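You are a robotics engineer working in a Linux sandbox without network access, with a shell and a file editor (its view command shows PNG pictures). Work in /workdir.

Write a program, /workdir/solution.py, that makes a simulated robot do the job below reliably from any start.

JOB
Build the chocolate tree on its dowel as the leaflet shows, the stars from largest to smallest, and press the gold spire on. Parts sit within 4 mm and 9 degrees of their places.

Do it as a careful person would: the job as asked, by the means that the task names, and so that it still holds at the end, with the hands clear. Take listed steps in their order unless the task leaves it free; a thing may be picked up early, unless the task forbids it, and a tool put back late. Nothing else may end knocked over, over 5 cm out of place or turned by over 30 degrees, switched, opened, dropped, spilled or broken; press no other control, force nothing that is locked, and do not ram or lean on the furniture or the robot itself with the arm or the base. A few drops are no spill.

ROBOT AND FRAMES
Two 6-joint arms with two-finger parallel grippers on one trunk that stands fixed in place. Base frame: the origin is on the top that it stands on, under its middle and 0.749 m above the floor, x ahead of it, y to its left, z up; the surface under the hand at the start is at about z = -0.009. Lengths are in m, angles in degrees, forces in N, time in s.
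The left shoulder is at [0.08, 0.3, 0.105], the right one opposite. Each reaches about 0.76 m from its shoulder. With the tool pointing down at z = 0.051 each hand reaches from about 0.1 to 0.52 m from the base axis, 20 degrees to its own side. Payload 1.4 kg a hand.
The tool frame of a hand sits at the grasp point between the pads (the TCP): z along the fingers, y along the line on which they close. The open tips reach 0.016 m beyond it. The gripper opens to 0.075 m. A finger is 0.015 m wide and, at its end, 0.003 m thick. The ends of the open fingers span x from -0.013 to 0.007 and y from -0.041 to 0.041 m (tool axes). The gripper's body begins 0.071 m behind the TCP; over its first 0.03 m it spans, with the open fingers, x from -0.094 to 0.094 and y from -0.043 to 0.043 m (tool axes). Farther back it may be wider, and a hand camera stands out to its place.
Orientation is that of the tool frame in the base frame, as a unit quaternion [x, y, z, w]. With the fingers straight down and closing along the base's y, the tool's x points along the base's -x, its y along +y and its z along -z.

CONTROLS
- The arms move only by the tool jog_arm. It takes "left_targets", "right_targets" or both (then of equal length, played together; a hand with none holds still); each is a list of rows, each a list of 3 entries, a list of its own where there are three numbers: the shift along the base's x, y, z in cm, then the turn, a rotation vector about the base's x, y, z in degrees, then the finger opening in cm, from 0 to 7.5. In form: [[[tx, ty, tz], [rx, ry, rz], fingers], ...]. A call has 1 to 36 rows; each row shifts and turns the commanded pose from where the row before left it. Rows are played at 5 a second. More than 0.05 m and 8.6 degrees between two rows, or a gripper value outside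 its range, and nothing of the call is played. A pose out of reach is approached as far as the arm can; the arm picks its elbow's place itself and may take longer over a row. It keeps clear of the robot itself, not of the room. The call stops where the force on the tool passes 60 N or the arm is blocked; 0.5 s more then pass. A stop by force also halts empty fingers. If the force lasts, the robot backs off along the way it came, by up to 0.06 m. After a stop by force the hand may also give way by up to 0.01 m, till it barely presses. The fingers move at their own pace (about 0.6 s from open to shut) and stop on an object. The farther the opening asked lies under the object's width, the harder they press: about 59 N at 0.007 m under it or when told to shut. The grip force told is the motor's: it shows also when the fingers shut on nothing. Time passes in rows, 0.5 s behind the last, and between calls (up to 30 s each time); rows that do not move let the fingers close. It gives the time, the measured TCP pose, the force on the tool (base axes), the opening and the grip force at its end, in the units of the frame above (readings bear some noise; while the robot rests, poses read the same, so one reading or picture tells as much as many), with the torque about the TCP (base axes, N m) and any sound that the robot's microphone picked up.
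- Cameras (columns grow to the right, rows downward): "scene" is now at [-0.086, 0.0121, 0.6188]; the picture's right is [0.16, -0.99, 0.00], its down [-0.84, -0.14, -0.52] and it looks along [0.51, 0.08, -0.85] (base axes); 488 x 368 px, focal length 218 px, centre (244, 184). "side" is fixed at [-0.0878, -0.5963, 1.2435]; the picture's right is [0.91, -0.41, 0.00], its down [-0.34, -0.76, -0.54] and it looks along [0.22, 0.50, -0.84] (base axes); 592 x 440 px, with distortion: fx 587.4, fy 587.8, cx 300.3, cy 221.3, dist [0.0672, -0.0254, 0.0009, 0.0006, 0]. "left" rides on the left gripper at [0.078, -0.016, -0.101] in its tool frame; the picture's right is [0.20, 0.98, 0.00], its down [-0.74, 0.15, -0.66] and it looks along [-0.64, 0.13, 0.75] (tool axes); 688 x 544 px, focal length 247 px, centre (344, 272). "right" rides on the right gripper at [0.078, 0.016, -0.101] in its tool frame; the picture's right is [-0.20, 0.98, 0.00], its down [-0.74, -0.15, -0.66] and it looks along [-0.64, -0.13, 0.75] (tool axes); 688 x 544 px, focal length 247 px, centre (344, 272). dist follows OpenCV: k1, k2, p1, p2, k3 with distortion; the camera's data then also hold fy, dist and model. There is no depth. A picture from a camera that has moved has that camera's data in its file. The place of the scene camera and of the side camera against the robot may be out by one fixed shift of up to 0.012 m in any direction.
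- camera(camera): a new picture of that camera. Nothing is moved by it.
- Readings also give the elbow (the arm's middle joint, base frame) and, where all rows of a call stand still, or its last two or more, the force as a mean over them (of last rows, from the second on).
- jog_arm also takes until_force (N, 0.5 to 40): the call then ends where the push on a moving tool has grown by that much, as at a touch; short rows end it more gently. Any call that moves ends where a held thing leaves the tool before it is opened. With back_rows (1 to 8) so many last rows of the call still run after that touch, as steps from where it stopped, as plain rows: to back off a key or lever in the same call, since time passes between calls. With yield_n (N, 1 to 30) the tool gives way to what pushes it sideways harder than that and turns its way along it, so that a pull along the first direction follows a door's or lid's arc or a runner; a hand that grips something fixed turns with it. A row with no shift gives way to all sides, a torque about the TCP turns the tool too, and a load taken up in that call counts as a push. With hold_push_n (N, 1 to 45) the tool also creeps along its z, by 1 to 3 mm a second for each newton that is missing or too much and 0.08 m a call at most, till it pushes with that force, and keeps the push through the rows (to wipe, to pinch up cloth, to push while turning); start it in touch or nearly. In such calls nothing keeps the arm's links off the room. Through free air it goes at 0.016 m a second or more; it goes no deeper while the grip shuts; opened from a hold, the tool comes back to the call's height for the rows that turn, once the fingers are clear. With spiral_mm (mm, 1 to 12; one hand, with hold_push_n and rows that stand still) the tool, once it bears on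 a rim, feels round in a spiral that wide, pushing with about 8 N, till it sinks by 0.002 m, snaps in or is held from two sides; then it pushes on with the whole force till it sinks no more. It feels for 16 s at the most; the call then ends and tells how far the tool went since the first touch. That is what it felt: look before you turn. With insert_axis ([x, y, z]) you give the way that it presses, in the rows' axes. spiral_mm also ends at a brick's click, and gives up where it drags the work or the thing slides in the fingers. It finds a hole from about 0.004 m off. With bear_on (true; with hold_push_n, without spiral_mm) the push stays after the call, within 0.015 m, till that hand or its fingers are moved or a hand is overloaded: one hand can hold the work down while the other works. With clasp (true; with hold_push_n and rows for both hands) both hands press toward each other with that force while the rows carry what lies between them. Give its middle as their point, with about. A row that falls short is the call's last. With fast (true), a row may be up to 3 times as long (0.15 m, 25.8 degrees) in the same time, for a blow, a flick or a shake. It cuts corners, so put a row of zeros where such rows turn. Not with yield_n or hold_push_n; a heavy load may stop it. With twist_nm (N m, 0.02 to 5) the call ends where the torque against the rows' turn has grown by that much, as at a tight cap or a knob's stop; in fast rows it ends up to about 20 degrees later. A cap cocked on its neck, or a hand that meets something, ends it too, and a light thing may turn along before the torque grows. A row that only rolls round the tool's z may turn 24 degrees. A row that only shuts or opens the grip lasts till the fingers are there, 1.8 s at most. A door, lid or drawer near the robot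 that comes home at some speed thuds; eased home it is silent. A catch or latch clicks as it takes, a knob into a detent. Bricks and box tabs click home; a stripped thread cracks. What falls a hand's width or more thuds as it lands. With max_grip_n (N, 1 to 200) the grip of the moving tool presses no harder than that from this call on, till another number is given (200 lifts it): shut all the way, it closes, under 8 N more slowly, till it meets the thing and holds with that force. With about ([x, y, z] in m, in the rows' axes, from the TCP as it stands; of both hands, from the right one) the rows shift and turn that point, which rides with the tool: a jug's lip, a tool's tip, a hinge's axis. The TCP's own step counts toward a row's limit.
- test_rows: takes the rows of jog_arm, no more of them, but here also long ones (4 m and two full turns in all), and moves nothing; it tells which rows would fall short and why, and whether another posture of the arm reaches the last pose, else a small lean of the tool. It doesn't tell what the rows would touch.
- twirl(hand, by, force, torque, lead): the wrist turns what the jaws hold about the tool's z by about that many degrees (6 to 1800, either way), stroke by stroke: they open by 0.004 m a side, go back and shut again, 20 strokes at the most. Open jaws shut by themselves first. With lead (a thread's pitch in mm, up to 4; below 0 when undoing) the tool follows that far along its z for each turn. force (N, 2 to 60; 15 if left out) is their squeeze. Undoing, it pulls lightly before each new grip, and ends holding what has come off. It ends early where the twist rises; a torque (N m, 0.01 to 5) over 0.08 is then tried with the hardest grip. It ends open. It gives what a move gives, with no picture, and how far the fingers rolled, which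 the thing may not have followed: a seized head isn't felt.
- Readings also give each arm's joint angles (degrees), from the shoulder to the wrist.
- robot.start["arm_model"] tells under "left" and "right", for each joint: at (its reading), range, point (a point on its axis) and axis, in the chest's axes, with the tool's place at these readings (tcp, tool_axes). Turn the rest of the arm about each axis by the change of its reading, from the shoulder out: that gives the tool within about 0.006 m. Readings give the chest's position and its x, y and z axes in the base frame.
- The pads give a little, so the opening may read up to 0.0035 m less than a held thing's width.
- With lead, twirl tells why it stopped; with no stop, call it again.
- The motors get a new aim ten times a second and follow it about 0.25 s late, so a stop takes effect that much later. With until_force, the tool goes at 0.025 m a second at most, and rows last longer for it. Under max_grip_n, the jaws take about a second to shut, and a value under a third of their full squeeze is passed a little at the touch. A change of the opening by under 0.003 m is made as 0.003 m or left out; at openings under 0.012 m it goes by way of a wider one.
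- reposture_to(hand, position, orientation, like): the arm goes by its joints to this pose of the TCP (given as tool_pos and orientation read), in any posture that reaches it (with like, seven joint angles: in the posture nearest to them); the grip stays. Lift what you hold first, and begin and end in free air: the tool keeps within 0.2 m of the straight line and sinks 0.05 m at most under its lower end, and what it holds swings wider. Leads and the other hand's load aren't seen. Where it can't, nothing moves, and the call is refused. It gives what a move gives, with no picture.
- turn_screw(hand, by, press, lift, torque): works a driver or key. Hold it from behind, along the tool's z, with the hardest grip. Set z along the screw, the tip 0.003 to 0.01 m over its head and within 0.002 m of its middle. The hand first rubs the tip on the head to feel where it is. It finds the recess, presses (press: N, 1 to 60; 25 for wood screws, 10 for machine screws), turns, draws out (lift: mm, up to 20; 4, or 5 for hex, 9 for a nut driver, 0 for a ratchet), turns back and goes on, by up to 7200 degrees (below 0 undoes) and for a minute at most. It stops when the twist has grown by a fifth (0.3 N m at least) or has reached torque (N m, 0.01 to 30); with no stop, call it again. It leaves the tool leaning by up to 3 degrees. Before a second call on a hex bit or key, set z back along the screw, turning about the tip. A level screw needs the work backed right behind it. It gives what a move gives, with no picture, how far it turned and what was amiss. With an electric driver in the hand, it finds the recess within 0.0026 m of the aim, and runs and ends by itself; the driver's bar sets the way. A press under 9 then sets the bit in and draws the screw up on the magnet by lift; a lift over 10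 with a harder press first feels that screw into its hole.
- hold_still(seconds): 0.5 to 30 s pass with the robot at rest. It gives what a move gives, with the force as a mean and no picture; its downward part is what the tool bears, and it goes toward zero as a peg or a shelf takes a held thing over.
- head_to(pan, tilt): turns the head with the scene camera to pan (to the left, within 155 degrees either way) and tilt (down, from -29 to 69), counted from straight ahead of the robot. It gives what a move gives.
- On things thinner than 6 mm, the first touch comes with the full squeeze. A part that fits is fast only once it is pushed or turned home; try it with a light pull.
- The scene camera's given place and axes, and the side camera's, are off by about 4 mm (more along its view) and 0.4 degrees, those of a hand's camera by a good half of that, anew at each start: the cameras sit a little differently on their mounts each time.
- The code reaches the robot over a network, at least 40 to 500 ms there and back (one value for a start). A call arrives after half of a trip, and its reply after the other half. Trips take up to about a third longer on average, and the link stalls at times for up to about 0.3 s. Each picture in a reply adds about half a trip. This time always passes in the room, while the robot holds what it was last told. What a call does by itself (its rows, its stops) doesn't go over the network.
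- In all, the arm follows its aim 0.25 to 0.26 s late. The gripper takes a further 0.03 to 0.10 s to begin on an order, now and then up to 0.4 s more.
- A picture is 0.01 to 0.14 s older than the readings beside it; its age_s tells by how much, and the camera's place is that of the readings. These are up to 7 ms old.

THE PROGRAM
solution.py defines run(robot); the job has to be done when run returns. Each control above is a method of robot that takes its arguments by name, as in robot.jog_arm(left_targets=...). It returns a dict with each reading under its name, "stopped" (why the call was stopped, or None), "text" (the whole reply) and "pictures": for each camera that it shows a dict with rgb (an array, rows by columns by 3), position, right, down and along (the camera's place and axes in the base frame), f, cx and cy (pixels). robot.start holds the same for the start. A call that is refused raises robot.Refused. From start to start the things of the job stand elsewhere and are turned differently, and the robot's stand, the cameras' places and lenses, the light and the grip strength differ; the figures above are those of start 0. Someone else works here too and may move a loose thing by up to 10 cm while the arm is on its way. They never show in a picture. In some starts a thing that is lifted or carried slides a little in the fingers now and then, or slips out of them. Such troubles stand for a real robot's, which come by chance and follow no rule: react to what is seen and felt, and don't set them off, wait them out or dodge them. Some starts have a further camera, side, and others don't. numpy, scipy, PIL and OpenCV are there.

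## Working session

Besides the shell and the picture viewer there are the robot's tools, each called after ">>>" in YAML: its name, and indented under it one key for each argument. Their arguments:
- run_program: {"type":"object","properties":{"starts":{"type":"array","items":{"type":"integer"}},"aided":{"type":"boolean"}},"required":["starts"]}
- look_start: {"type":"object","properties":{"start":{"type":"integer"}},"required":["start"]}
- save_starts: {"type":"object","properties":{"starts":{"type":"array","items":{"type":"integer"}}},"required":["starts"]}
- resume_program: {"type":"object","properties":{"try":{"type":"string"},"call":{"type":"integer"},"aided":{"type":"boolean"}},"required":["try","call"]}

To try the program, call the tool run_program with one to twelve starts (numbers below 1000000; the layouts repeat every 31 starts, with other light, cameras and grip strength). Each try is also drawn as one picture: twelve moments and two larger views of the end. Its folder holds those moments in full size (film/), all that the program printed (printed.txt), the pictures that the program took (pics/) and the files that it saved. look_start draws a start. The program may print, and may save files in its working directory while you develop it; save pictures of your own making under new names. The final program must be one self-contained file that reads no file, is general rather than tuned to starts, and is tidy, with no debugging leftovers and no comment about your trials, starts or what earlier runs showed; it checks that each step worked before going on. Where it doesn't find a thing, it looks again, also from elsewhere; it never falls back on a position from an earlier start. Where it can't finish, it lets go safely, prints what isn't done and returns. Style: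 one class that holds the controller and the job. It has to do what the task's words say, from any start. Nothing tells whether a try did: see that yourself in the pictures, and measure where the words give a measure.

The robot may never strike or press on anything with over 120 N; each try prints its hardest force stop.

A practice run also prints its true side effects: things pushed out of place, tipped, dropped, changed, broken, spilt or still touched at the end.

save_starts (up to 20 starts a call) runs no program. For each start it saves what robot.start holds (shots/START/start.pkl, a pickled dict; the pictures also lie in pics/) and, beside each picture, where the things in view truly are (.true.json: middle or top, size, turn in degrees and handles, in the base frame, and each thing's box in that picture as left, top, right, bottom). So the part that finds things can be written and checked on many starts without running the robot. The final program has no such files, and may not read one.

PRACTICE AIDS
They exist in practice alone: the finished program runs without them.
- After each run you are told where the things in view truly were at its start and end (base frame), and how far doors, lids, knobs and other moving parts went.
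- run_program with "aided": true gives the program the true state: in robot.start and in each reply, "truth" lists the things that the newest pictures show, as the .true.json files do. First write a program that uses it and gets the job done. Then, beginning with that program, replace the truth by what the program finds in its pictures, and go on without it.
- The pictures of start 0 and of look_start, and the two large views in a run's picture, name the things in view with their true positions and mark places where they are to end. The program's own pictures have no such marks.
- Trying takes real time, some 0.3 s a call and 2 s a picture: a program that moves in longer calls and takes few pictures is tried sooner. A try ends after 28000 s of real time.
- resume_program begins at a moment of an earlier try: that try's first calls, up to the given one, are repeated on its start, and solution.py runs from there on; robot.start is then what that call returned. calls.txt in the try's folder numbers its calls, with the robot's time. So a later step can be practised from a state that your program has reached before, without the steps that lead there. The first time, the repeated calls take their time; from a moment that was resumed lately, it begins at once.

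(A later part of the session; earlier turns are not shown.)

```bash
cd /workdir; ls; wc -l src/*; cat src/a_head.py
```

```text
__pycache__
dev
pics
runs
shots
solution.py
src
start0
v
  620 src/a_head.py
  416 src/b_mind.py
  315 src/c_move.py
  151 src/d_plan.py
  379 src/e_job.py
 1881 total
"""Builds the chocolate tree on its dowel and presses the spire on.

One Kalman filter holds the errors of both arms and of the cameras together with the pose of
every thing. It is fed by fitting the outlines of the things to the edges in each picture.
Lengths are in m and angles in radians, unless a name or a comment says otherwise.
"""
from functools import lru_cache
from types import SimpleNamespace as Record

import cv2
import numpy as np
from scipy import ndimage
from scipy.sparse.csgraph import dijkstra
from scipy.spatial import ConvexHull
from scipy.spatial.transform import Rotation

MM = 1e-3
DEG = np.pi / 180
UP = np.array([0.0, 0.0, 1.0])

# The parts, as the leaflet orders them. A star is given by the radii of its tips and notches.
STARS = {"star 1": (66, 28.8), "star 2": (58, 26.8), "star 3": (50, 24.8),
         "star 4": (43, 22.8), "star 5": (36, 20.8), "star 6": (29, 18.8)}
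ORDER = ["trunk", "star 1", "ring", "star 2", "ring", "star 3", "ring", "star 4", "ring",
         "star 5", "ring", "star 6", "spire"]
FOOT_TOP = 24 * MM
DOWEL_TOP = 206 * MM

# The arms: joint ranges, joint stiffness in N m / rad and the TCP as seen from the wrist.
JOINT_LOW = np.array([-148, -88, 2, -88, 2, -118]) * DEG
JOINT_HIGH = np.array([173, 118, 175, 88, 178, 118]) * DEG
STIFFNESS = np.array([370.0, 370.0, 400.0, 17.0, 17.0, 17.0])
UPPER_ARM, FOREARM, WRIST_LINK, ELBOW_BEND = 0.264, 0.25224, 0.0741, 13.76 * DEG
WRIST_TO_TCP = np.array([0.044, 0.0, 0.1663])
MAX_GAP = 75 * MM
FLAT = np.array([6.3, 7.5, -30]) * MM  # a point on the flat back of a shut finger

# How the job is done.
HOVER = 50 * MM       # over the table, before a part is taken or put down
APPROACH = 25 * MM    # over the dowel, before a part is threaded
DETOUR = 3.0          # the cost of putting a part down on the way to take it anew
CREEP = np.array([0.4 * MM, 0.15 * MM, 0.4 * MM, 0.3 * DEG, 0.8 * DEG, 0.3 * DEG])  # of a part in the fingers
GENTLE = 8            # a grip, in N, that soft chocolate stands
FIRMER = (10, 12, 14, 17, 21, 26, 32, 40)  # the steps by which a grip is tightened
PRESS = 76.0          # the hardest push that is asked of an arm, in N; it gives about 0.7 of it


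# ---------------------------------------------------------------- poses

def vec(x, y, z):
    return np.stack(np.broadcast_arrays(x, y, z), -1).astype(float)


def norm(v):
    return np.linalg.norm(v, axis=-1)


def frame(place=(0, 0, 0), axes=np.eye(3)):
    """Homogeneous poses; like all helpers here it takes one item or a batch."""
    place = np.asarray(place, float)
    pose = np.zeros(np.broadcast_shapes(place.shape[:-1], axes.shape[:-2]) + (4, 4))
    pose[..., :3, :3], pose[..., :3, 3], pose[..., 3, 3] = axes, place, 1
    return pose


def turn(v):
    return Rotation.from_rotvec(np.reshape(v, (-1, 3))).as_matrix().reshape(np.shape(v) + (3,))


def turn_vector(axes):
    return Rotation.from_matrix(axes.reshape(-1, 3, 3)).as_rotvec().reshape(axes.shape[:-1])


def to_pose(step):
    return frame(step[..., :3], turn(step[..., 3:]))


def to_step(pose):
    return np.concatenate([pose[..., :3, 3], turn_vector(pose[..., :3, :3])], -1)


def inverse(pose):
    return np.linalg.inv(pose)


def apply(pose, points):
    return points @ np.swapaxes(pose[..., :3, :3], -1, -2) + pose[..., None, :3, 3]


def moved(pose, by):
    return frame(pose[..., :3, 3] + by, pose[..., :3, :3])


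def bearing(heading):
    return vec(np.cos(heading), np.sin(heading), 0)


def heading_of(v):
    return np.arctan2(v[..., 1], v[..., 0])


def wrap(angle, period=2 * np.pi):
    return (angle + period / 2) % period - period / 2


def attitude(heading, tilt):
    """Tool axes with a level grip line; tilt 0 points down, 90 degrees along the heading."""
    ahead, tilt = bearing(heading), np.asarray(tilt, float)[..., None]
    z = np.sin(tilt) * ahead - np.cos(tilt) * UP
    x = -np.cos(tilt) * ahead - np.sin(tilt) * UP
    return np.stack([x, np.cross(z, x), z], -1)


# ---------------------------------------------------------------- arm kinematics

def arm_base(side):
    return np.array([0.06, 0.3 * side, 0.105])


def arm_chain(side, q):
    """Points on the six joint axes, the axes and the tool pose; side is 1 on the left."""
    out = bearing(-side * q[..., 0])
    across = np.cross(UP, out)

    def link(pitch):
        return np.sin(pitch)[..., None] * out + np.cos(pitch)[..., None] * UP

    pitch = q[..., 1:4].sum(-1)
    swing, roll = side * (q[..., 4:5] - np.pi / 2), -side * q[..., 5:6]
    shoulder = arm_base(side) + 0.02 * out
    elbow = shoulder + UPPER_ARM * link(q[..., 1])
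    forearm = elbow + FOREARM * link(q[..., 1] + q[..., 2] - ELBOW_BEND)
    wrist = forearm + WRIST_LINK * link(pitch)
    z = np.cos(swing) * link(pitch) + np.sin(swing) * across
    hinge = link(pitch + np.pi / 2)
    x = np.cos(roll) * hinge + np.sin(roll) * np.cross(z, hinge)
    axes = np.stack([x, np.cross(z, x), z], -1)
    points = np.stack([shoulder - 0.02 * out, shoulder, elbow, forearm, wrist, wrist], -2)
    spins = np.stack([0 * out - side * UP, across, across, across, side * hinge, -side * z], -2)
    return points, spins, frame(wrist + axes @ WRIST_TO_TCP, axes)


def arm_joints(side, tool):
    """Joint angles for tool poses; a pose too far away gives a straight elbow, out of range."""
    wrist = tool[..., :3, 3] - tool[..., :3, :3] @ WRIST_TO_TCP - arm_base(side)
    heading = heading_of(wrist)
    out, x, z = bearing(heading), tool[..., :3, 0], tool[..., :3, 2]
    pitch = np.arctan2((z * out).sum(-1), z[..., 2]) % (2 * np.pi)
    r = norm(wrist[..., :2]) - 0.02 - WRIST_LINK * np.sin(pitch)
    h = wrist[..., 2] - WRIST_LINK * np.cos(pitch)
    cosine = (r * r + h * h - UPPER_ARM ** 2 - FOREARM ** 2) / (2 * UPPER_ARM * FOREARM)
    bend = np.arccos(np.clip(cosine, -1, 1))
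    lift = np.arctan2(r, h) - np.arctan2(FOREARM * np.sin(bend), UPPER_ARM + FOREARM * np.cos(bend))
    swing = np.arcsin(np.clip((z * np.cross(UP, out)).sum(-1), -1, 1))
    hinge = np.cos(pitch)[..., None] * out - np.sin(pitch)[..., None] * UP
    roll = np.arctan2((x * np.cross(z, hinge)).sum(-1), (x * hinge).sum(-1))
    return np.stack([-side * heading, lift, bend + ELBOW_BEND, pitch - lift - bend - ELBOW_BEND,
                     np.pi / 2 + side * swing, -side * roll], -1)


def joint_room(q):
    """How far joint angles are from the ends of their ranges and from a stretched elbow."""
    return np.minimum(np.minimum(q - JOINT_LOW, JOINT_HIGH - q).min(-1),
                      (q[..., 2] - ELBOW_BEND - 12 * DEG) / 2)


def joint_distance(a, b):
    """About how far the hand moves from one set of joint angles to another."""
    return norm((a - b) * [0.4, 0.4, 0.3, 0.22, 0.16, 0.1])


def press_lead(side, q):
    """How far the joints' aims must lead their angles for a finger's flat to push down with 1 N."""
    points, spins, tool = arm_chain(side, q)
    return (np.cross(apply(tool, FLAT[None]) - points, -UP) * spins).sum(-1) / STIFFNESS


def prospect(places):
    """From 0 to 1: how well places on the table lie in the arms' reach, and so may hold a part."""
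    reach = np.min([norm((places - arm_base(side))[..., :2]) for side in (1, -1)], 0)
    margins = np.array([0.76 - reach, 0.7 - abs(places[..., 1]), 3 * places[..., 0] + 0.12])
    return np.clip(margins / 0.17, 0, 1).prod(0)


def weight_torques(side, q):
    points, spins, tool = arm_chain(side, q)
    middles = (points[..., 1:5, :] + points[..., 2:, :]) / 2
    hand = apply(tool, np.array([[-0.035, 0.0, -0.085]]))
    masses = np.concatenate([middles[..., :1, :], middles, hand], -2)
    weights = 9.81 * np.triu(np.tile([0, 1.2, 1.2, 0.4, 0.35, 0.8], (6, 1)))
    levers = weights @ masses - weights.sum(1)[:, None] * points
    return (np.cross(levers, -UP) * spins).sum(-1)


# ---------------------------------------------------------------- shapes

def convex(points):
    points = np.reshape(points, (-1, 3))
    planes = np.unique(ConvexHull(points).equations.round(6), axis=0)
    centre = (points.min(0) + points.max(0)) / 2
    return Record(planes=planes, centre=centre, radius=norm(points - centre).max())


def box(xs, ys, zs):
    return convex(np.array([(x, y, z) for x in xs for y in ys for z in zs]) * MM)


def solid(edges, pieces, flanks=None, shine=0.0):
    """A shape; shine is the share of its outline that reflections are expected to spoil."""
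    edges = np.vstack(edges)
    return Record(edges=edges, pieces=pieces, flanks=flanks, shine=shine,
                  radius=norm(edges[:, :2]).max(), height=edges[:, 2].max())


def edge_line(a, b, face, other, spacing, sharp=True):
    """Samples of a straight edge: place, run, the normals of its two faces, and sharpness."""
    count = max(1, round(norm(b - a) / spacing))
    places = a + np.outer((np.arange(count) + 0.5) / count, b - a)
    return np.c_[places, np.tile(np.r_[(b - a) / count, face, other, sharp], (count, 1))]


def lathe(profile, cuts, shine=0.0, spacing=0.7 * MM):
    """A turned shape from (radius, height) corners in mm; cuts part it into convex pieces."""
    profile = np.array(profile, float) * MM
    runs = np.diff(profile, axis=0)
    normals = runs[:, ::-1] * [1, -1] / norm(runs)[:, None]
    edges = []
    for (r, z), a, b in zip(profile[1:], normals, normals[1:]):
        count = int(np.clip(2 * np.pi * r / spacing, 8, 240))
        out = bearing(np.arange(count) * 2 * np.pi / count)
        edges.append(np.c_[r * out + z * UP, np.cross(UP, out) * 2 * np.pi * r / count,
                           a[0] * out + a[1] * UP, b[0] * out + b[1] * UP,
                           np.full(count, a @ b < 0.6)])
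    flanks = [edge_line(vec(a[0], 0, a[1]), vec(b[0], 0, b[1]), vec(n[0], 0, n[1]), UP, spacing)
              for a, b, n in zip(profile, profile[1:], normals) if n[0] > 0.1]
    around = bearing(np.arange(16) * np.pi / 8)
    pieces = [convex([r * around + z * UP for r, z in profile[a:b + 1]]) for a, b in cuts]
    return solid(edges, pieces, np.vstack(flanks), shine)


def bead(radius, height):
    return lathe([(4.5, 1), (4.5, 0), (radius, 0), (radius, height), (4.5, height), (4.5, height - 1)],
                 [(2, 3)])


def star(tip, notch):
    point = np.array([[tip, -2.3, 0], [tip, 2.3, 0], [notch * 0.866, notch * 0.5, 0]]) * MM
    corners = np.vstack([point @ turn(UP * k * np.pi / 3).T for k in range(6)])
    nexts = np.roll(corners, -1, 0)
    faces = np.cross(nexts - corners, UP) / norm(nexts - corners)[:, None]
    top = 12 * MM * UP
    edges = [bead(14, 12).edges]
    edges[0] = edges[0][norm(edges[0][:, :2]) < 5 * MM]
    for lift, flat in ((0 * top, -UP), (top, UP)):
        edges += [edge_line(a + lift, b + lift, n, flat, MM) for a, b, n in zip(corners, nexts, faces)]
    edges += [edge_line(a, a + top, n, m, MM, False)
              for a, n, m in zip(corners, faces, np.roll(faces, 1, 0))]
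    bars = [corners[(np.array([-1, 0, 1, 2, 8, 9, 10, 11]) + 3 * k) % 18] for k in range(3)]
    return solid(edges, [convex([bar, bar + top]) for bar in bars])


def squashed(shape, across, share):
    """A flat shape that has lost a share of its width across a direction."""
    scale = np.eye(3) - share * np.outer(across, across)
    pieces = [Record(planes=np.c_[p.planes[:, :3] @ inverse(scale), p.planes[:, 3]], centre=p.centre, radius=p.radius)
              for p in shape.pieces]
    return solid([np.c_[shape.edges[:, :3] @ scale, shape.edges[:, 3:6] @ scale, shape.edges[:, 6:]]], pieces)


def leaflet(lean=27 * DEG):
    """A leaning A3 card with its boldest print; it looks along -y from the middle of its lower edge."""
    rise, face = vec(0, np.sin(lean), np.cos(lean)), vec(0, -np.cos(lean), np.sin(lean))
    strokes = [[(-210, 297), (210, 297), (210, 0), (-210, 0), (-210, 297)],
               [(-20, 14), (2, 80), (24, 14), (-20, 14)], [(-190, 184), (200, 184)], [(-190, 97), (60, 97)],
               (136, 46) + 34 * bearing(np.linspace(0, 2 * np.pi, 17))[:, :2]]
    strokes = [np.array([vec(u, 0, 0) + h * rise for u, h in stroke]) * MM for stroke in strokes]
    edges = [edge_line(a, b, face, face, 4 * MM) for line in strokes for a, b in zip(line, line[1:])]
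    body = convex(np.r_[strokes[0], vec([-0.21, 0.21], 0.195, 0)])
    return solid(edges, [body])


@lru_cache(64)
def gripper(gap_mm):
    """The fingers' outline as the hand camera sees it, the hand's solids, and balls that fill it."""
    rim = np.array([(6.3, 19.3, -40.7), (6.2, 7.6, -12.5), (6.3, 2.7, 14.8), (5.8, 0.1, 14.2),
                    (-4.4, 0, 14.4), (-17.3, 0.1, 0.3), (-53.3, 2.6, -39.2)])
    sections = [(14.8, -4.5, 2.7), (-12.5, -29, 7.6), (-41, -55, 19.5), (-71, -90, 26)]
    finger = ([(x, 1.2, 13, 2.5) for x in (-3, 4)] + [(x, 2, 6, 3) for x in (-9, -3, 3.5)]
              + [(x, 3, -3, 4.5) for x in (-16, -7, 2)] + [(x, 4, -14, 6.5) for x in (-24, -12, 0)]
              + [(x, 6, -27, 9) for x in (-34, -18, -2)] + [(x, 9, -42, 12) for x in (-46, -25, -4)]
              + [(x, 11, -58, 14) for x in (-60, -32, -6)])
    balls = [(x, y, -86, 19) for x in (-78, -44, -10) for y in (-32, 0, 32)]
    balls += [(-44, 0, -115, 34), (-44, 0, -145, 36), (5, 0, -115, 22), (45, 0, -115, 22)]
    balls += [(x, y, z, 13) for x, z in ((83, -106), (91, -115)) for y in (-26, -9, 9, 26)]
    pieces = [box((-94, 8), (-50, 50), (-105, -66)), box((-76, -12), (-32, 32), (-200, -100))]
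    edges, facing = [], vec(0.6, 0, -0.8)
    for side in (1, -1):
        def place(points):
            return (np.array(points, float) + [0, gap_mm / 2, 0]) * [1, side, 1] * MM

        edges += [edge_line(a, b, facing, facing, MM) for a, b in zip(place(rim), place(rim)[1:])]
        rings = [place([(x, y, z) for x in (back, 6.3) for y in (0, thick)]) for z, back, thick in sections]
        pieces += [convex(pair) for pair in zip(rings, rings[1:])]
        balls += [(x, side * (y + gap_mm / 2), z, r) for x, y, z, r in finger]
    return Record(edges=edges, pieces=pieces, balls=np.array(balls) * MM)


SHAPES = {name: star(*radii) for name, radii in STARS.items()}
SHAPES["trunk"] = bead(18.8, 26)
SHAPES["ring"] = bead(14, 14)
SHAPES["leaflet"] = leaflet()
SHAPES["foot"] = lathe([(1, 0), (75, 0), (75, 21), (72, 24), (4, 24), (4, 203), (2.5, 206), (0.1, 206)],
                       [(1, 3), (4, 6)])
SHAPES["spire"] = lathe([(5.2, 1), (5.2, 0), (11.9, 0), (11.9, 18.8), (9, 21), (9, 24), (11, 26.4), (12.3, 29.2),
                         (13, 32.2), (12.8, 35.3), (12, 38.3), (10.5, 41), (8.4, 43.2), (5.8, 44.9), (1.4, 68),
                         (0.1, 68)], [(2, 4), (5, 13), (13, 14)], shine=0.15)


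def shape_edges(shape, eye):
    """The edges of a shape that face an eye: places, runs, and the outward side of silhouettes."""
    place, run, a, b = (shape.edges[:, i:i + 3] for i in (0, 3, 6, 9))
    front_a, front_b = (((eye - place) * n).sum(1) > 0 for n in (a, b))
    rim = front_a != front_b
    keep = rim | (front_a & (shape.edges[:, 12] > 0))
    found = [np.c_[place, run, (a + b) * rim[:, None]][keep]]
    if shape.flanks is not None:
        r, z, dr, dz, nr, nz = shape.flanks[:, [0, 2, 3, 5, 6, 8]].T[..., None]
        cosine = ((r - nz / nr * (eye[2] - z)) / max(norm(eye[:2]), MM))[:, 0]
        for side in (1, -1):
            out = bearing(heading_of(eye) + side * np.arccos(np.clip(cosine, -1, 1)))
            found.append(np.c_[r * out + z * UP, dr * out + dz * UP, nr * out + nz * UP][abs(cosine) < 1])
    found = np.vstack(found)
    return found[:, :3], found[:, 3:6], found[:, 6:]


def passes_within(points, eye, centres, radii):
    """For each point and ball, whether the ray from the point to the eye meets the ball."""
    rays, centres = points - eye, centres - eye
    along, length = rays @ centres.T, (rays * rays).sum(1)[:, None]
    t = np.clip(along / length, 0, 1)
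    return (centres * centres).sum(1) - 2 * t * along + t * t * length < radii ** 2


def screened(pieces, points, eye, grow):
    """Whether convex pieces, grown by a margin, stand between points and the eye."""
    near = passes_within(points, eye, np.array([p.centre for p in pieces]),
                         np.array([p.radius + 2 * grow for p in pieces]))
    hit = np.zeros(len(points), bool)
    for k in np.flatnonzero(near.any(0)):
        normals, offsets = pieces[k].planes[:, :3], pieces[k].planes[:, 3] - grow
        a, b = points[near[:, k]] @ normals.T + offsets, normals @ eye + offsets
        t = a / (a - b + 1e-12)
        enter = np.where(a > 0, np.where(b > 0, 2, t), 0).max(1)
        hit[near[:, k]] |= enter < np.where(b > 0, t, 1).min(1)
    return hit


# ---------------------------------------------------------------- pictures

def picture_pose(picture):
    axes = np.c_[picture["right"], picture["down"], picture["along"]]
    return frame(picture["position"], Rotation.from_matrix(axes).as_matrix())


def pixels(view, points):
    return points[..., :2] / np.maximum(points[..., 2:], MM) * view.focal + view.centre


def in_picture(view, uv, border=3):
    return ((uv > border) & (uv < view.size - 1 - border)).all(-1)


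def sample(image, uv):
    uv = np.asarray(uv, np.float32)
    return cv2.remap(image, uv[..., 0], uv[..., 1], cv2.INTER_LINEAR)


def edge_field(image, full):
    """The doubled direction of the colour gradient, of unit length from a contrast of full on."""
    gx, gy = cv2.Sobel(image, -1, 1, 0, scale=0.125), cv2.Sobel(image, -1, 0, 1, scale=0.125)
    xx, xy, yy = (gx * gx).sum(2), (gx * gy).sum(2), (gy * gy).sum(2)
    power = xx + yy + 1e-6
    return np.dstack([xx - yy, 2 * xy]) * (np.minimum(np.sqrt(power) / full, 1) / power)[..., None]


def agreement(field, uv, normals):
    """From -1 to 1: how well the picture's edges at uv run across the normals."""
    doubled = np.c_[normals[:, 0] ** 2 - normals[:, 1] ** 2, 2 * normals[:, 0] * normals[:, 1]]
    return (sample(field, uv) * doubled).sum(-1)


def nearest_edges(view, uv, normals, reach):
    """Along each normal, the way to the best edge, its contrast, and +1 if it gets brighter."""
    ts = np.arange(-reach - 1, reach + 1.01, 0.5)
    line = uv[:, None] + normals[:, None] * ts[:, None]
    beside = (normals[:, ::-1] * [1, -1])[:, None]
    colours = sum(sample(view.image, line + k * beside) for k in (-0.8, 0, 0.8)) / 3
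    change = colours[:, 2:] - colours[:, :-2]
    slope, ts = norm(change), ts[1:-1]
    peak = (slope[:, 1:-1] >= slope[:, 2:]) & (slope[:, 1:-1] > slope[:, :-2])
    merit = peak * np.sqrt(slope[:, 1:-1]) * np.exp(-0.8 * (ts[1:-1] / reach) ** 2)
    i, j = np.arange(len(uv)), merit.argmax(1) + 1
    a, b, c = slope[i, j - 1], slope[i, j], slope[i, j + 1]
    way = ts[j] + 0.25 * np.clip((a - c) / np.minimum(a - 2 * b + c, -1e-6), -2, 2)
    return way, b * (merit.max(1) > 0), np.tanh(change[i, j].sum(-1) / 60)


def trace(view, shape, pose, hidden=None, spacing=2.5):
    """The visible outline of a shape posed in the camera's frame, a sample every few pixels."""
    eye = inverse(pose)[:3, 3]
    place, run, outward = shape_edges(shape, eye)
    seen = apply(pose, place)
    uv = pixels(view, seen)
    along = pixels(view, apply(pose, place + run)) - uv
    length = norm(along) * (in_picture(view, uv) & (seen[:, 2] > 0.02))
    spacing = max(spacing, length.sum() * spacing / 1000)
    keep = np.flatnonzero(np.diff(np.floor(np.cumsum(length) / spacing), prepend=0) > 0)
    if shape.pieces:
        keep = keep[~screened(shape.pieces, place[keep], eye, -0.25 * MM)]
    total = len(keep)
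    if hidden and total:
        keep = keep[~hidden(seen[keep])]
    place, seen = place[keep], seen[keep]
    normals = along[keep, ::-1] * [1, -1] / length[keep, None]
    pull = np.c_[normals, -(normals * seen[:, :2]).sum(1) / seen[:, 2]] * view.focal / seen[:, 2:]
    pull = pull @ pose[:3, :3]
    outward = np.sign((pull * outward[keep]).sum(1))
    weight = np.where(outward == 0, 0.4, np.where(place[:, 2] < 1e-6, 0.6, 1.0))
    return Record(place=place, uv=uv[keep], normals=normals, outward=outward, weight=weight,
                  slopes=np.c_[pull, np.cross(place, pull)], shown=len(keep) / max(total, 1))


def sweep(view, outline, pose, spread, rng, most=8000):
    """The step from a pose, within its spread, that lays an outline best on the picture's edges."""
    values, vectors = np.linalg.eigh(spread)
    root = vectors * np.sqrt(np.maximum(values, 0))
    _, sizes, ways = np.linalg.svd(outline.slopes @ root / len(outline.uv) ** 0.5, full_matrices=False)
    ways, sizes = ways[sizes > 0.5] @ root.T, sizes[sizes > 0.5]
    if not len(sizes):
        return np.zeros(6)
    some = slice(None, None, len(outline.uv) // 70 + 1)
    weight = outline.weight[some] / outline.weight[some].sum()
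    count = int(min(most, np.prod(1 + 4 * sizes)))
    tries = rng.uniform(-3.3, 3.3, (count, len(sizes)))
    tries[0] = 0
    for field, scatter in ((view.wide_field, 2.0), (view.field, 0.8), (view.field, None)):
        uv = pixels(view, apply(pose @ to_pose(tries @ ways), outline.place[some]))
        score = agreement(field, uv, outline.normals[some]) @ weight - 0.006 * (tries ** 2).sum(1)
        best = tries[np.argsort(-score)[:max(4, count // 100)]]
        if scatter:
            near = np.repeat(best, 15, 0)
            tries = np.vstack([best, near + rng.normal(size=near.shape) * np.minimum(scatter / sizes, 0.7)])
    return best[0] @ ways


def fit_outline(view, shape, pose, spread, step, hidden=None):
    """Refines a step from a pose on the edges; gives what they tell of it, and how well they fit."""
    for reach in (3.5, 2.5, 2.0, 1.5):
        outline = trace(view, shape, pose @ to_pose(step), hidden)
        if len(outline.uv) < 8:
            return None
        way, contrast, brighter = nearest_edges(view, outline.uv, outline.normals, reach)
        found = outline.uv + outline.normals * way[:, None]
        clean = np.clip(agreement(view.fine_field, found[None], outline.normals)[0] / 0.7, 0, 1)
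        # Light blooms into the dark. What is left of such errors is shared by all the edges.
        way = way + 0.22 * brighter + 0.1 * outline.outward
        shared = np.c_[0.12 * outline.normals, 0.15 * outline.outward, 0.2 * brighter]
        slopes, target, miss = np.c_[outline.slopes, shared], way + outline.slopes @ step, way
        for scale in (0.8 * reach, 0.5 * reach, 0.4 * reach):
            weight = outline.weight * clean * np.minimum(contrast / 10, 1) / (1 + (miss / scale) ** 2) ** 2
            weighted = slopes.T * weight / 0.5 ** 2
            both, pulls = weighted @ slopes, weighted @ target
            loose = np.linalg.inv(both[6:, 6:] + np.eye(4))
            info = both[:6, :6] - both[:6, 6:] @ loose @ both[6:, :6]
            pull = pulls[:6] - both[:6, 6:] @ loose @ pulls[6:]
            lever = np.linalg.solve(np.eye(6) + info @ spread, pull)
            step = spread @ lever
            miss = target - slopes @ np.r_[step, loose @ (pulls[6:] - both[6:, :6] @ step)]
    quality = np.average(clean * (contrast > 0) * np.exp(-(miss / 0.9) ** 4), weights=outline.weight ** 1.5)
    return Record(step=step, info=info, pull=pull, surprise=lever @ step, quality=quality + shape.shine,
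                  outline=outline, miss=miss, weight=weight)


def rank_poses(view, shape, poses, eye):
    """How well a shape, seen as from an eye in its frame, lies on a picture's edges at many poses."""
    place, run, _ = shape_edges(shape, eye)
    length = np.cumsum(norm(run) * ~screened(shape.pieces, place, eye, -0.25 * MM))
    some = np.searchsorted(length, (np.arange(100) + 0.5) / 100 * length[-1])
    scores = []
    for batch in np.array_split(poses, len(poses) // 4000 + 1):
        uv = pixels(view, apply(batch, place[some]))
        u, v = np.moveaxis(pixels(view, apply(batch, place[some] + run[some])) - uv, -1, 0)
        doubled = np.stack([v * v - u * u, -2 * u * v], -1) / (u * u + v * v + 1e-9)[..., None]
        scores.append((sample(view.wide_field, uv) * doubled).sum(-1).mean(-1))
    return np.concatenate(scores)


def tint_map(view, uv, valid):
    """For a grid on the table: how much lighter, redder and yellower each cell is than the top."""
    logs = np.log(sample(view.image, uv) + 8)
    sparse, known = logs[::8, ::8], valid[::8, ::8]
    sparse = np.where(known[..., None], sparse, np.median(sparse[known], 0))
    plain = cv2.resize(ndimage.median_filter(sparse, (15, 15, 1)), valid.shape[::-1])
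    r, g, b = np.moveaxis(logs - plain, -1, 0)
    return np.dstack([(r + g + b) / 3, r - g, g - b])


def blobs(tint, valid):
    """The middles (row, column) and inner radii, in cells, of patches that aren't bare table."""
    light, red, yellow = np.moveaxis(cv2.GaussianBlur(tint, (0, 0), 1.0), -1, 0)
    warm = red + yellow
    found = []
    for mask in (yellow - red > 0.3, (light < -0.3) | (warm > 0.2), (warm > 0.07) & (light > -0.2),
                 (light > 0.13) & (warm > 0.02)):
        mask = cv2.morphologyEx((mask & valid).astype(np.uint8), cv2.MORPH_CLOSE, np.ones((3, 3)))
        mask = ndimage.binary_fill_holes(mask).astype(np.uint8)
        depth = cv2.GaussianBlur(cv2.distanceTransform(mask, cv2.DIST_L2, 5), (0, 0), 1.0)
        peaks = np.argwhere((depth > 2.8) & (depth >= ndimage.maximum_filter(depth, 9)) & valid)
        for cell in sorted(map(tuple, peaks), key=lambda c: -depth[c]):
            if all(np.hypot(*np.subtract(cell, c)) > max(4, r) for c, r in found):
                found.append((cell, depth[cell]))
    return found


# ---------------------------------------------------------------- grips

def lying(name, place, yaw):
    """The pose of a thing on the table, by the place under its middle."""
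    if name != "spire":
        return frame(place, turn(np.multiply.outer(yaw, UP)))
    axes = turn(np.multiply.outer(yaw, UP)) @ turn(vec(0, 88 * DEG, 0))
    return frame(place + 13 * MM * UP - 34 * MM * axes[..., 2], axes)


def middle(name, pose):
    return apply(pose, UP[None] * SHAPES[name].height / 2)[..., 0, :]


def yaw_of(name, pose):
    return heading_of(pose[..., :3, 2 if name == "spire" else 0])


def grip_width(name):
    """A star is held by two neighbouring tips, so that the hand stays clear of the dowel."""
    if name in STARS:
        return (STARS[name][0] + 4) * MM
    return 23.8 * MM if name == "spire" else 2 * SHAPES[name].radius


def open_width(name):
    return min(grip_width(name) + 12 * MM, MAX_GAP)


def grip_headings(name, pose):
    if name in STARS:
        return yaw_of(name, pose) + np.arange(30, 360, 60) * DEG
    if name == "spire":
        return yaw_of(name, pose) + np.add.outer([0, 180], np.arange(-45, 46, 11.25)).ravel() * DEG
    return np.arange(0, 360, 15) * DEG


def grip_pose(name, pose, floor, heading, tilt):
    """The tool pose that takes a thing with the fingertips just above the floor it lies on."""
    centre, lead = pose[:3, 3], (10 * np.sin(tilt) - np.cos(tilt)) * MM
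    if name in STARS:
        lead = lead + (0.866 * STARS[name][0] - 0.7) * MM
        heading = heading + wrap(yaw_of(name, pose) + 30 * DEG - heading, 60 * DEG)
    elif name == "spire":
        centre = centre + 10 * MM * pose[:3, 2]
        if pose[2, 2] < 0.5:
            skew = wrap(yaw_of(name, pose) - heading, np.pi)
            heading = heading + skew * (abs(skew) < 8 * DEG)
    height = floor + (7 * abs(np.sin(tilt)) + 16 * np.cos(tilt) + (0.3 if name in STARS else 1.5)) * MM
    place = centre * [1, 1, 0] - np.expand_dims(lead, -1) * bearing(heading) + np.multiply.outer(height, UP)
    return frame(place, attitude(heading, tilt))


def upright_tilt(held):
    """The tilt of the tool at which a held part stands upright."""
    return np.arctan2(-held[0, 2], -held[2, 2])


def upright_pose(held, place, heading, yaw=None):
    """The tool pose that stands a held part upright on a place, a star at a yaw if one is given."""
    axes = attitude(heading, upright_tilt(held))
    axes = turn(np.cross(axes @ held[:3, 2], UP)) @ axes
    if yaw is not None:
        axes = turn(np.multiply.outer(wrap(yaw - heading_of(axes @ held[:3, 0]), 60 * DEG), UP)) @ axes
    return frame(place - axes @ held[:3, 3], axes)


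def resting_pose(name, held, spot, heading):
    """The tool pose that lays a held part on a spot of the table."""
    if name != "spire":
        return upright_pose(held, spot, heading)
    x, _, z = held[:3, 2]
    axes = attitude(heading, np.arctan(-z / x) - np.sign(x) * 2 * DEG)
    return frame(spot + 13 * MM * UP - axes @ middle(name, held), axes)


def headroom(held):
    """How much dowel may stand above a held part's underside before it meets the gripper's body."""
    (x, _, z), (sine, _, cosine) = held[:3, 3], -held[:3, 2]
    way = (z + 66 * MM) / max(cosine, 0.01)
    passes = (x - way * sine + 94 * MM) * cosine < -6 * MM
    return DOWEL_TOP if passes or cosine < 0.1 else way - 4 * MM * abs(sine) / cosine


def pressing_pose(place, heading):
    """The tool pose that has the flat of a finger level on a place."""
    axes = attitude(heading, 90 * DEG)
    return frame(place - axes @ FLAT, axes)


def eased(count):
    return (1 - np.cos(np.arange(1, count + 1) * np.pi / count)) / 2


def looseness(shift, yaw, lift=0.2 * MM, tilt=0.2 * DEG):
    return np.array([shift, shift, lift, tilt, tilt, yaw])
```

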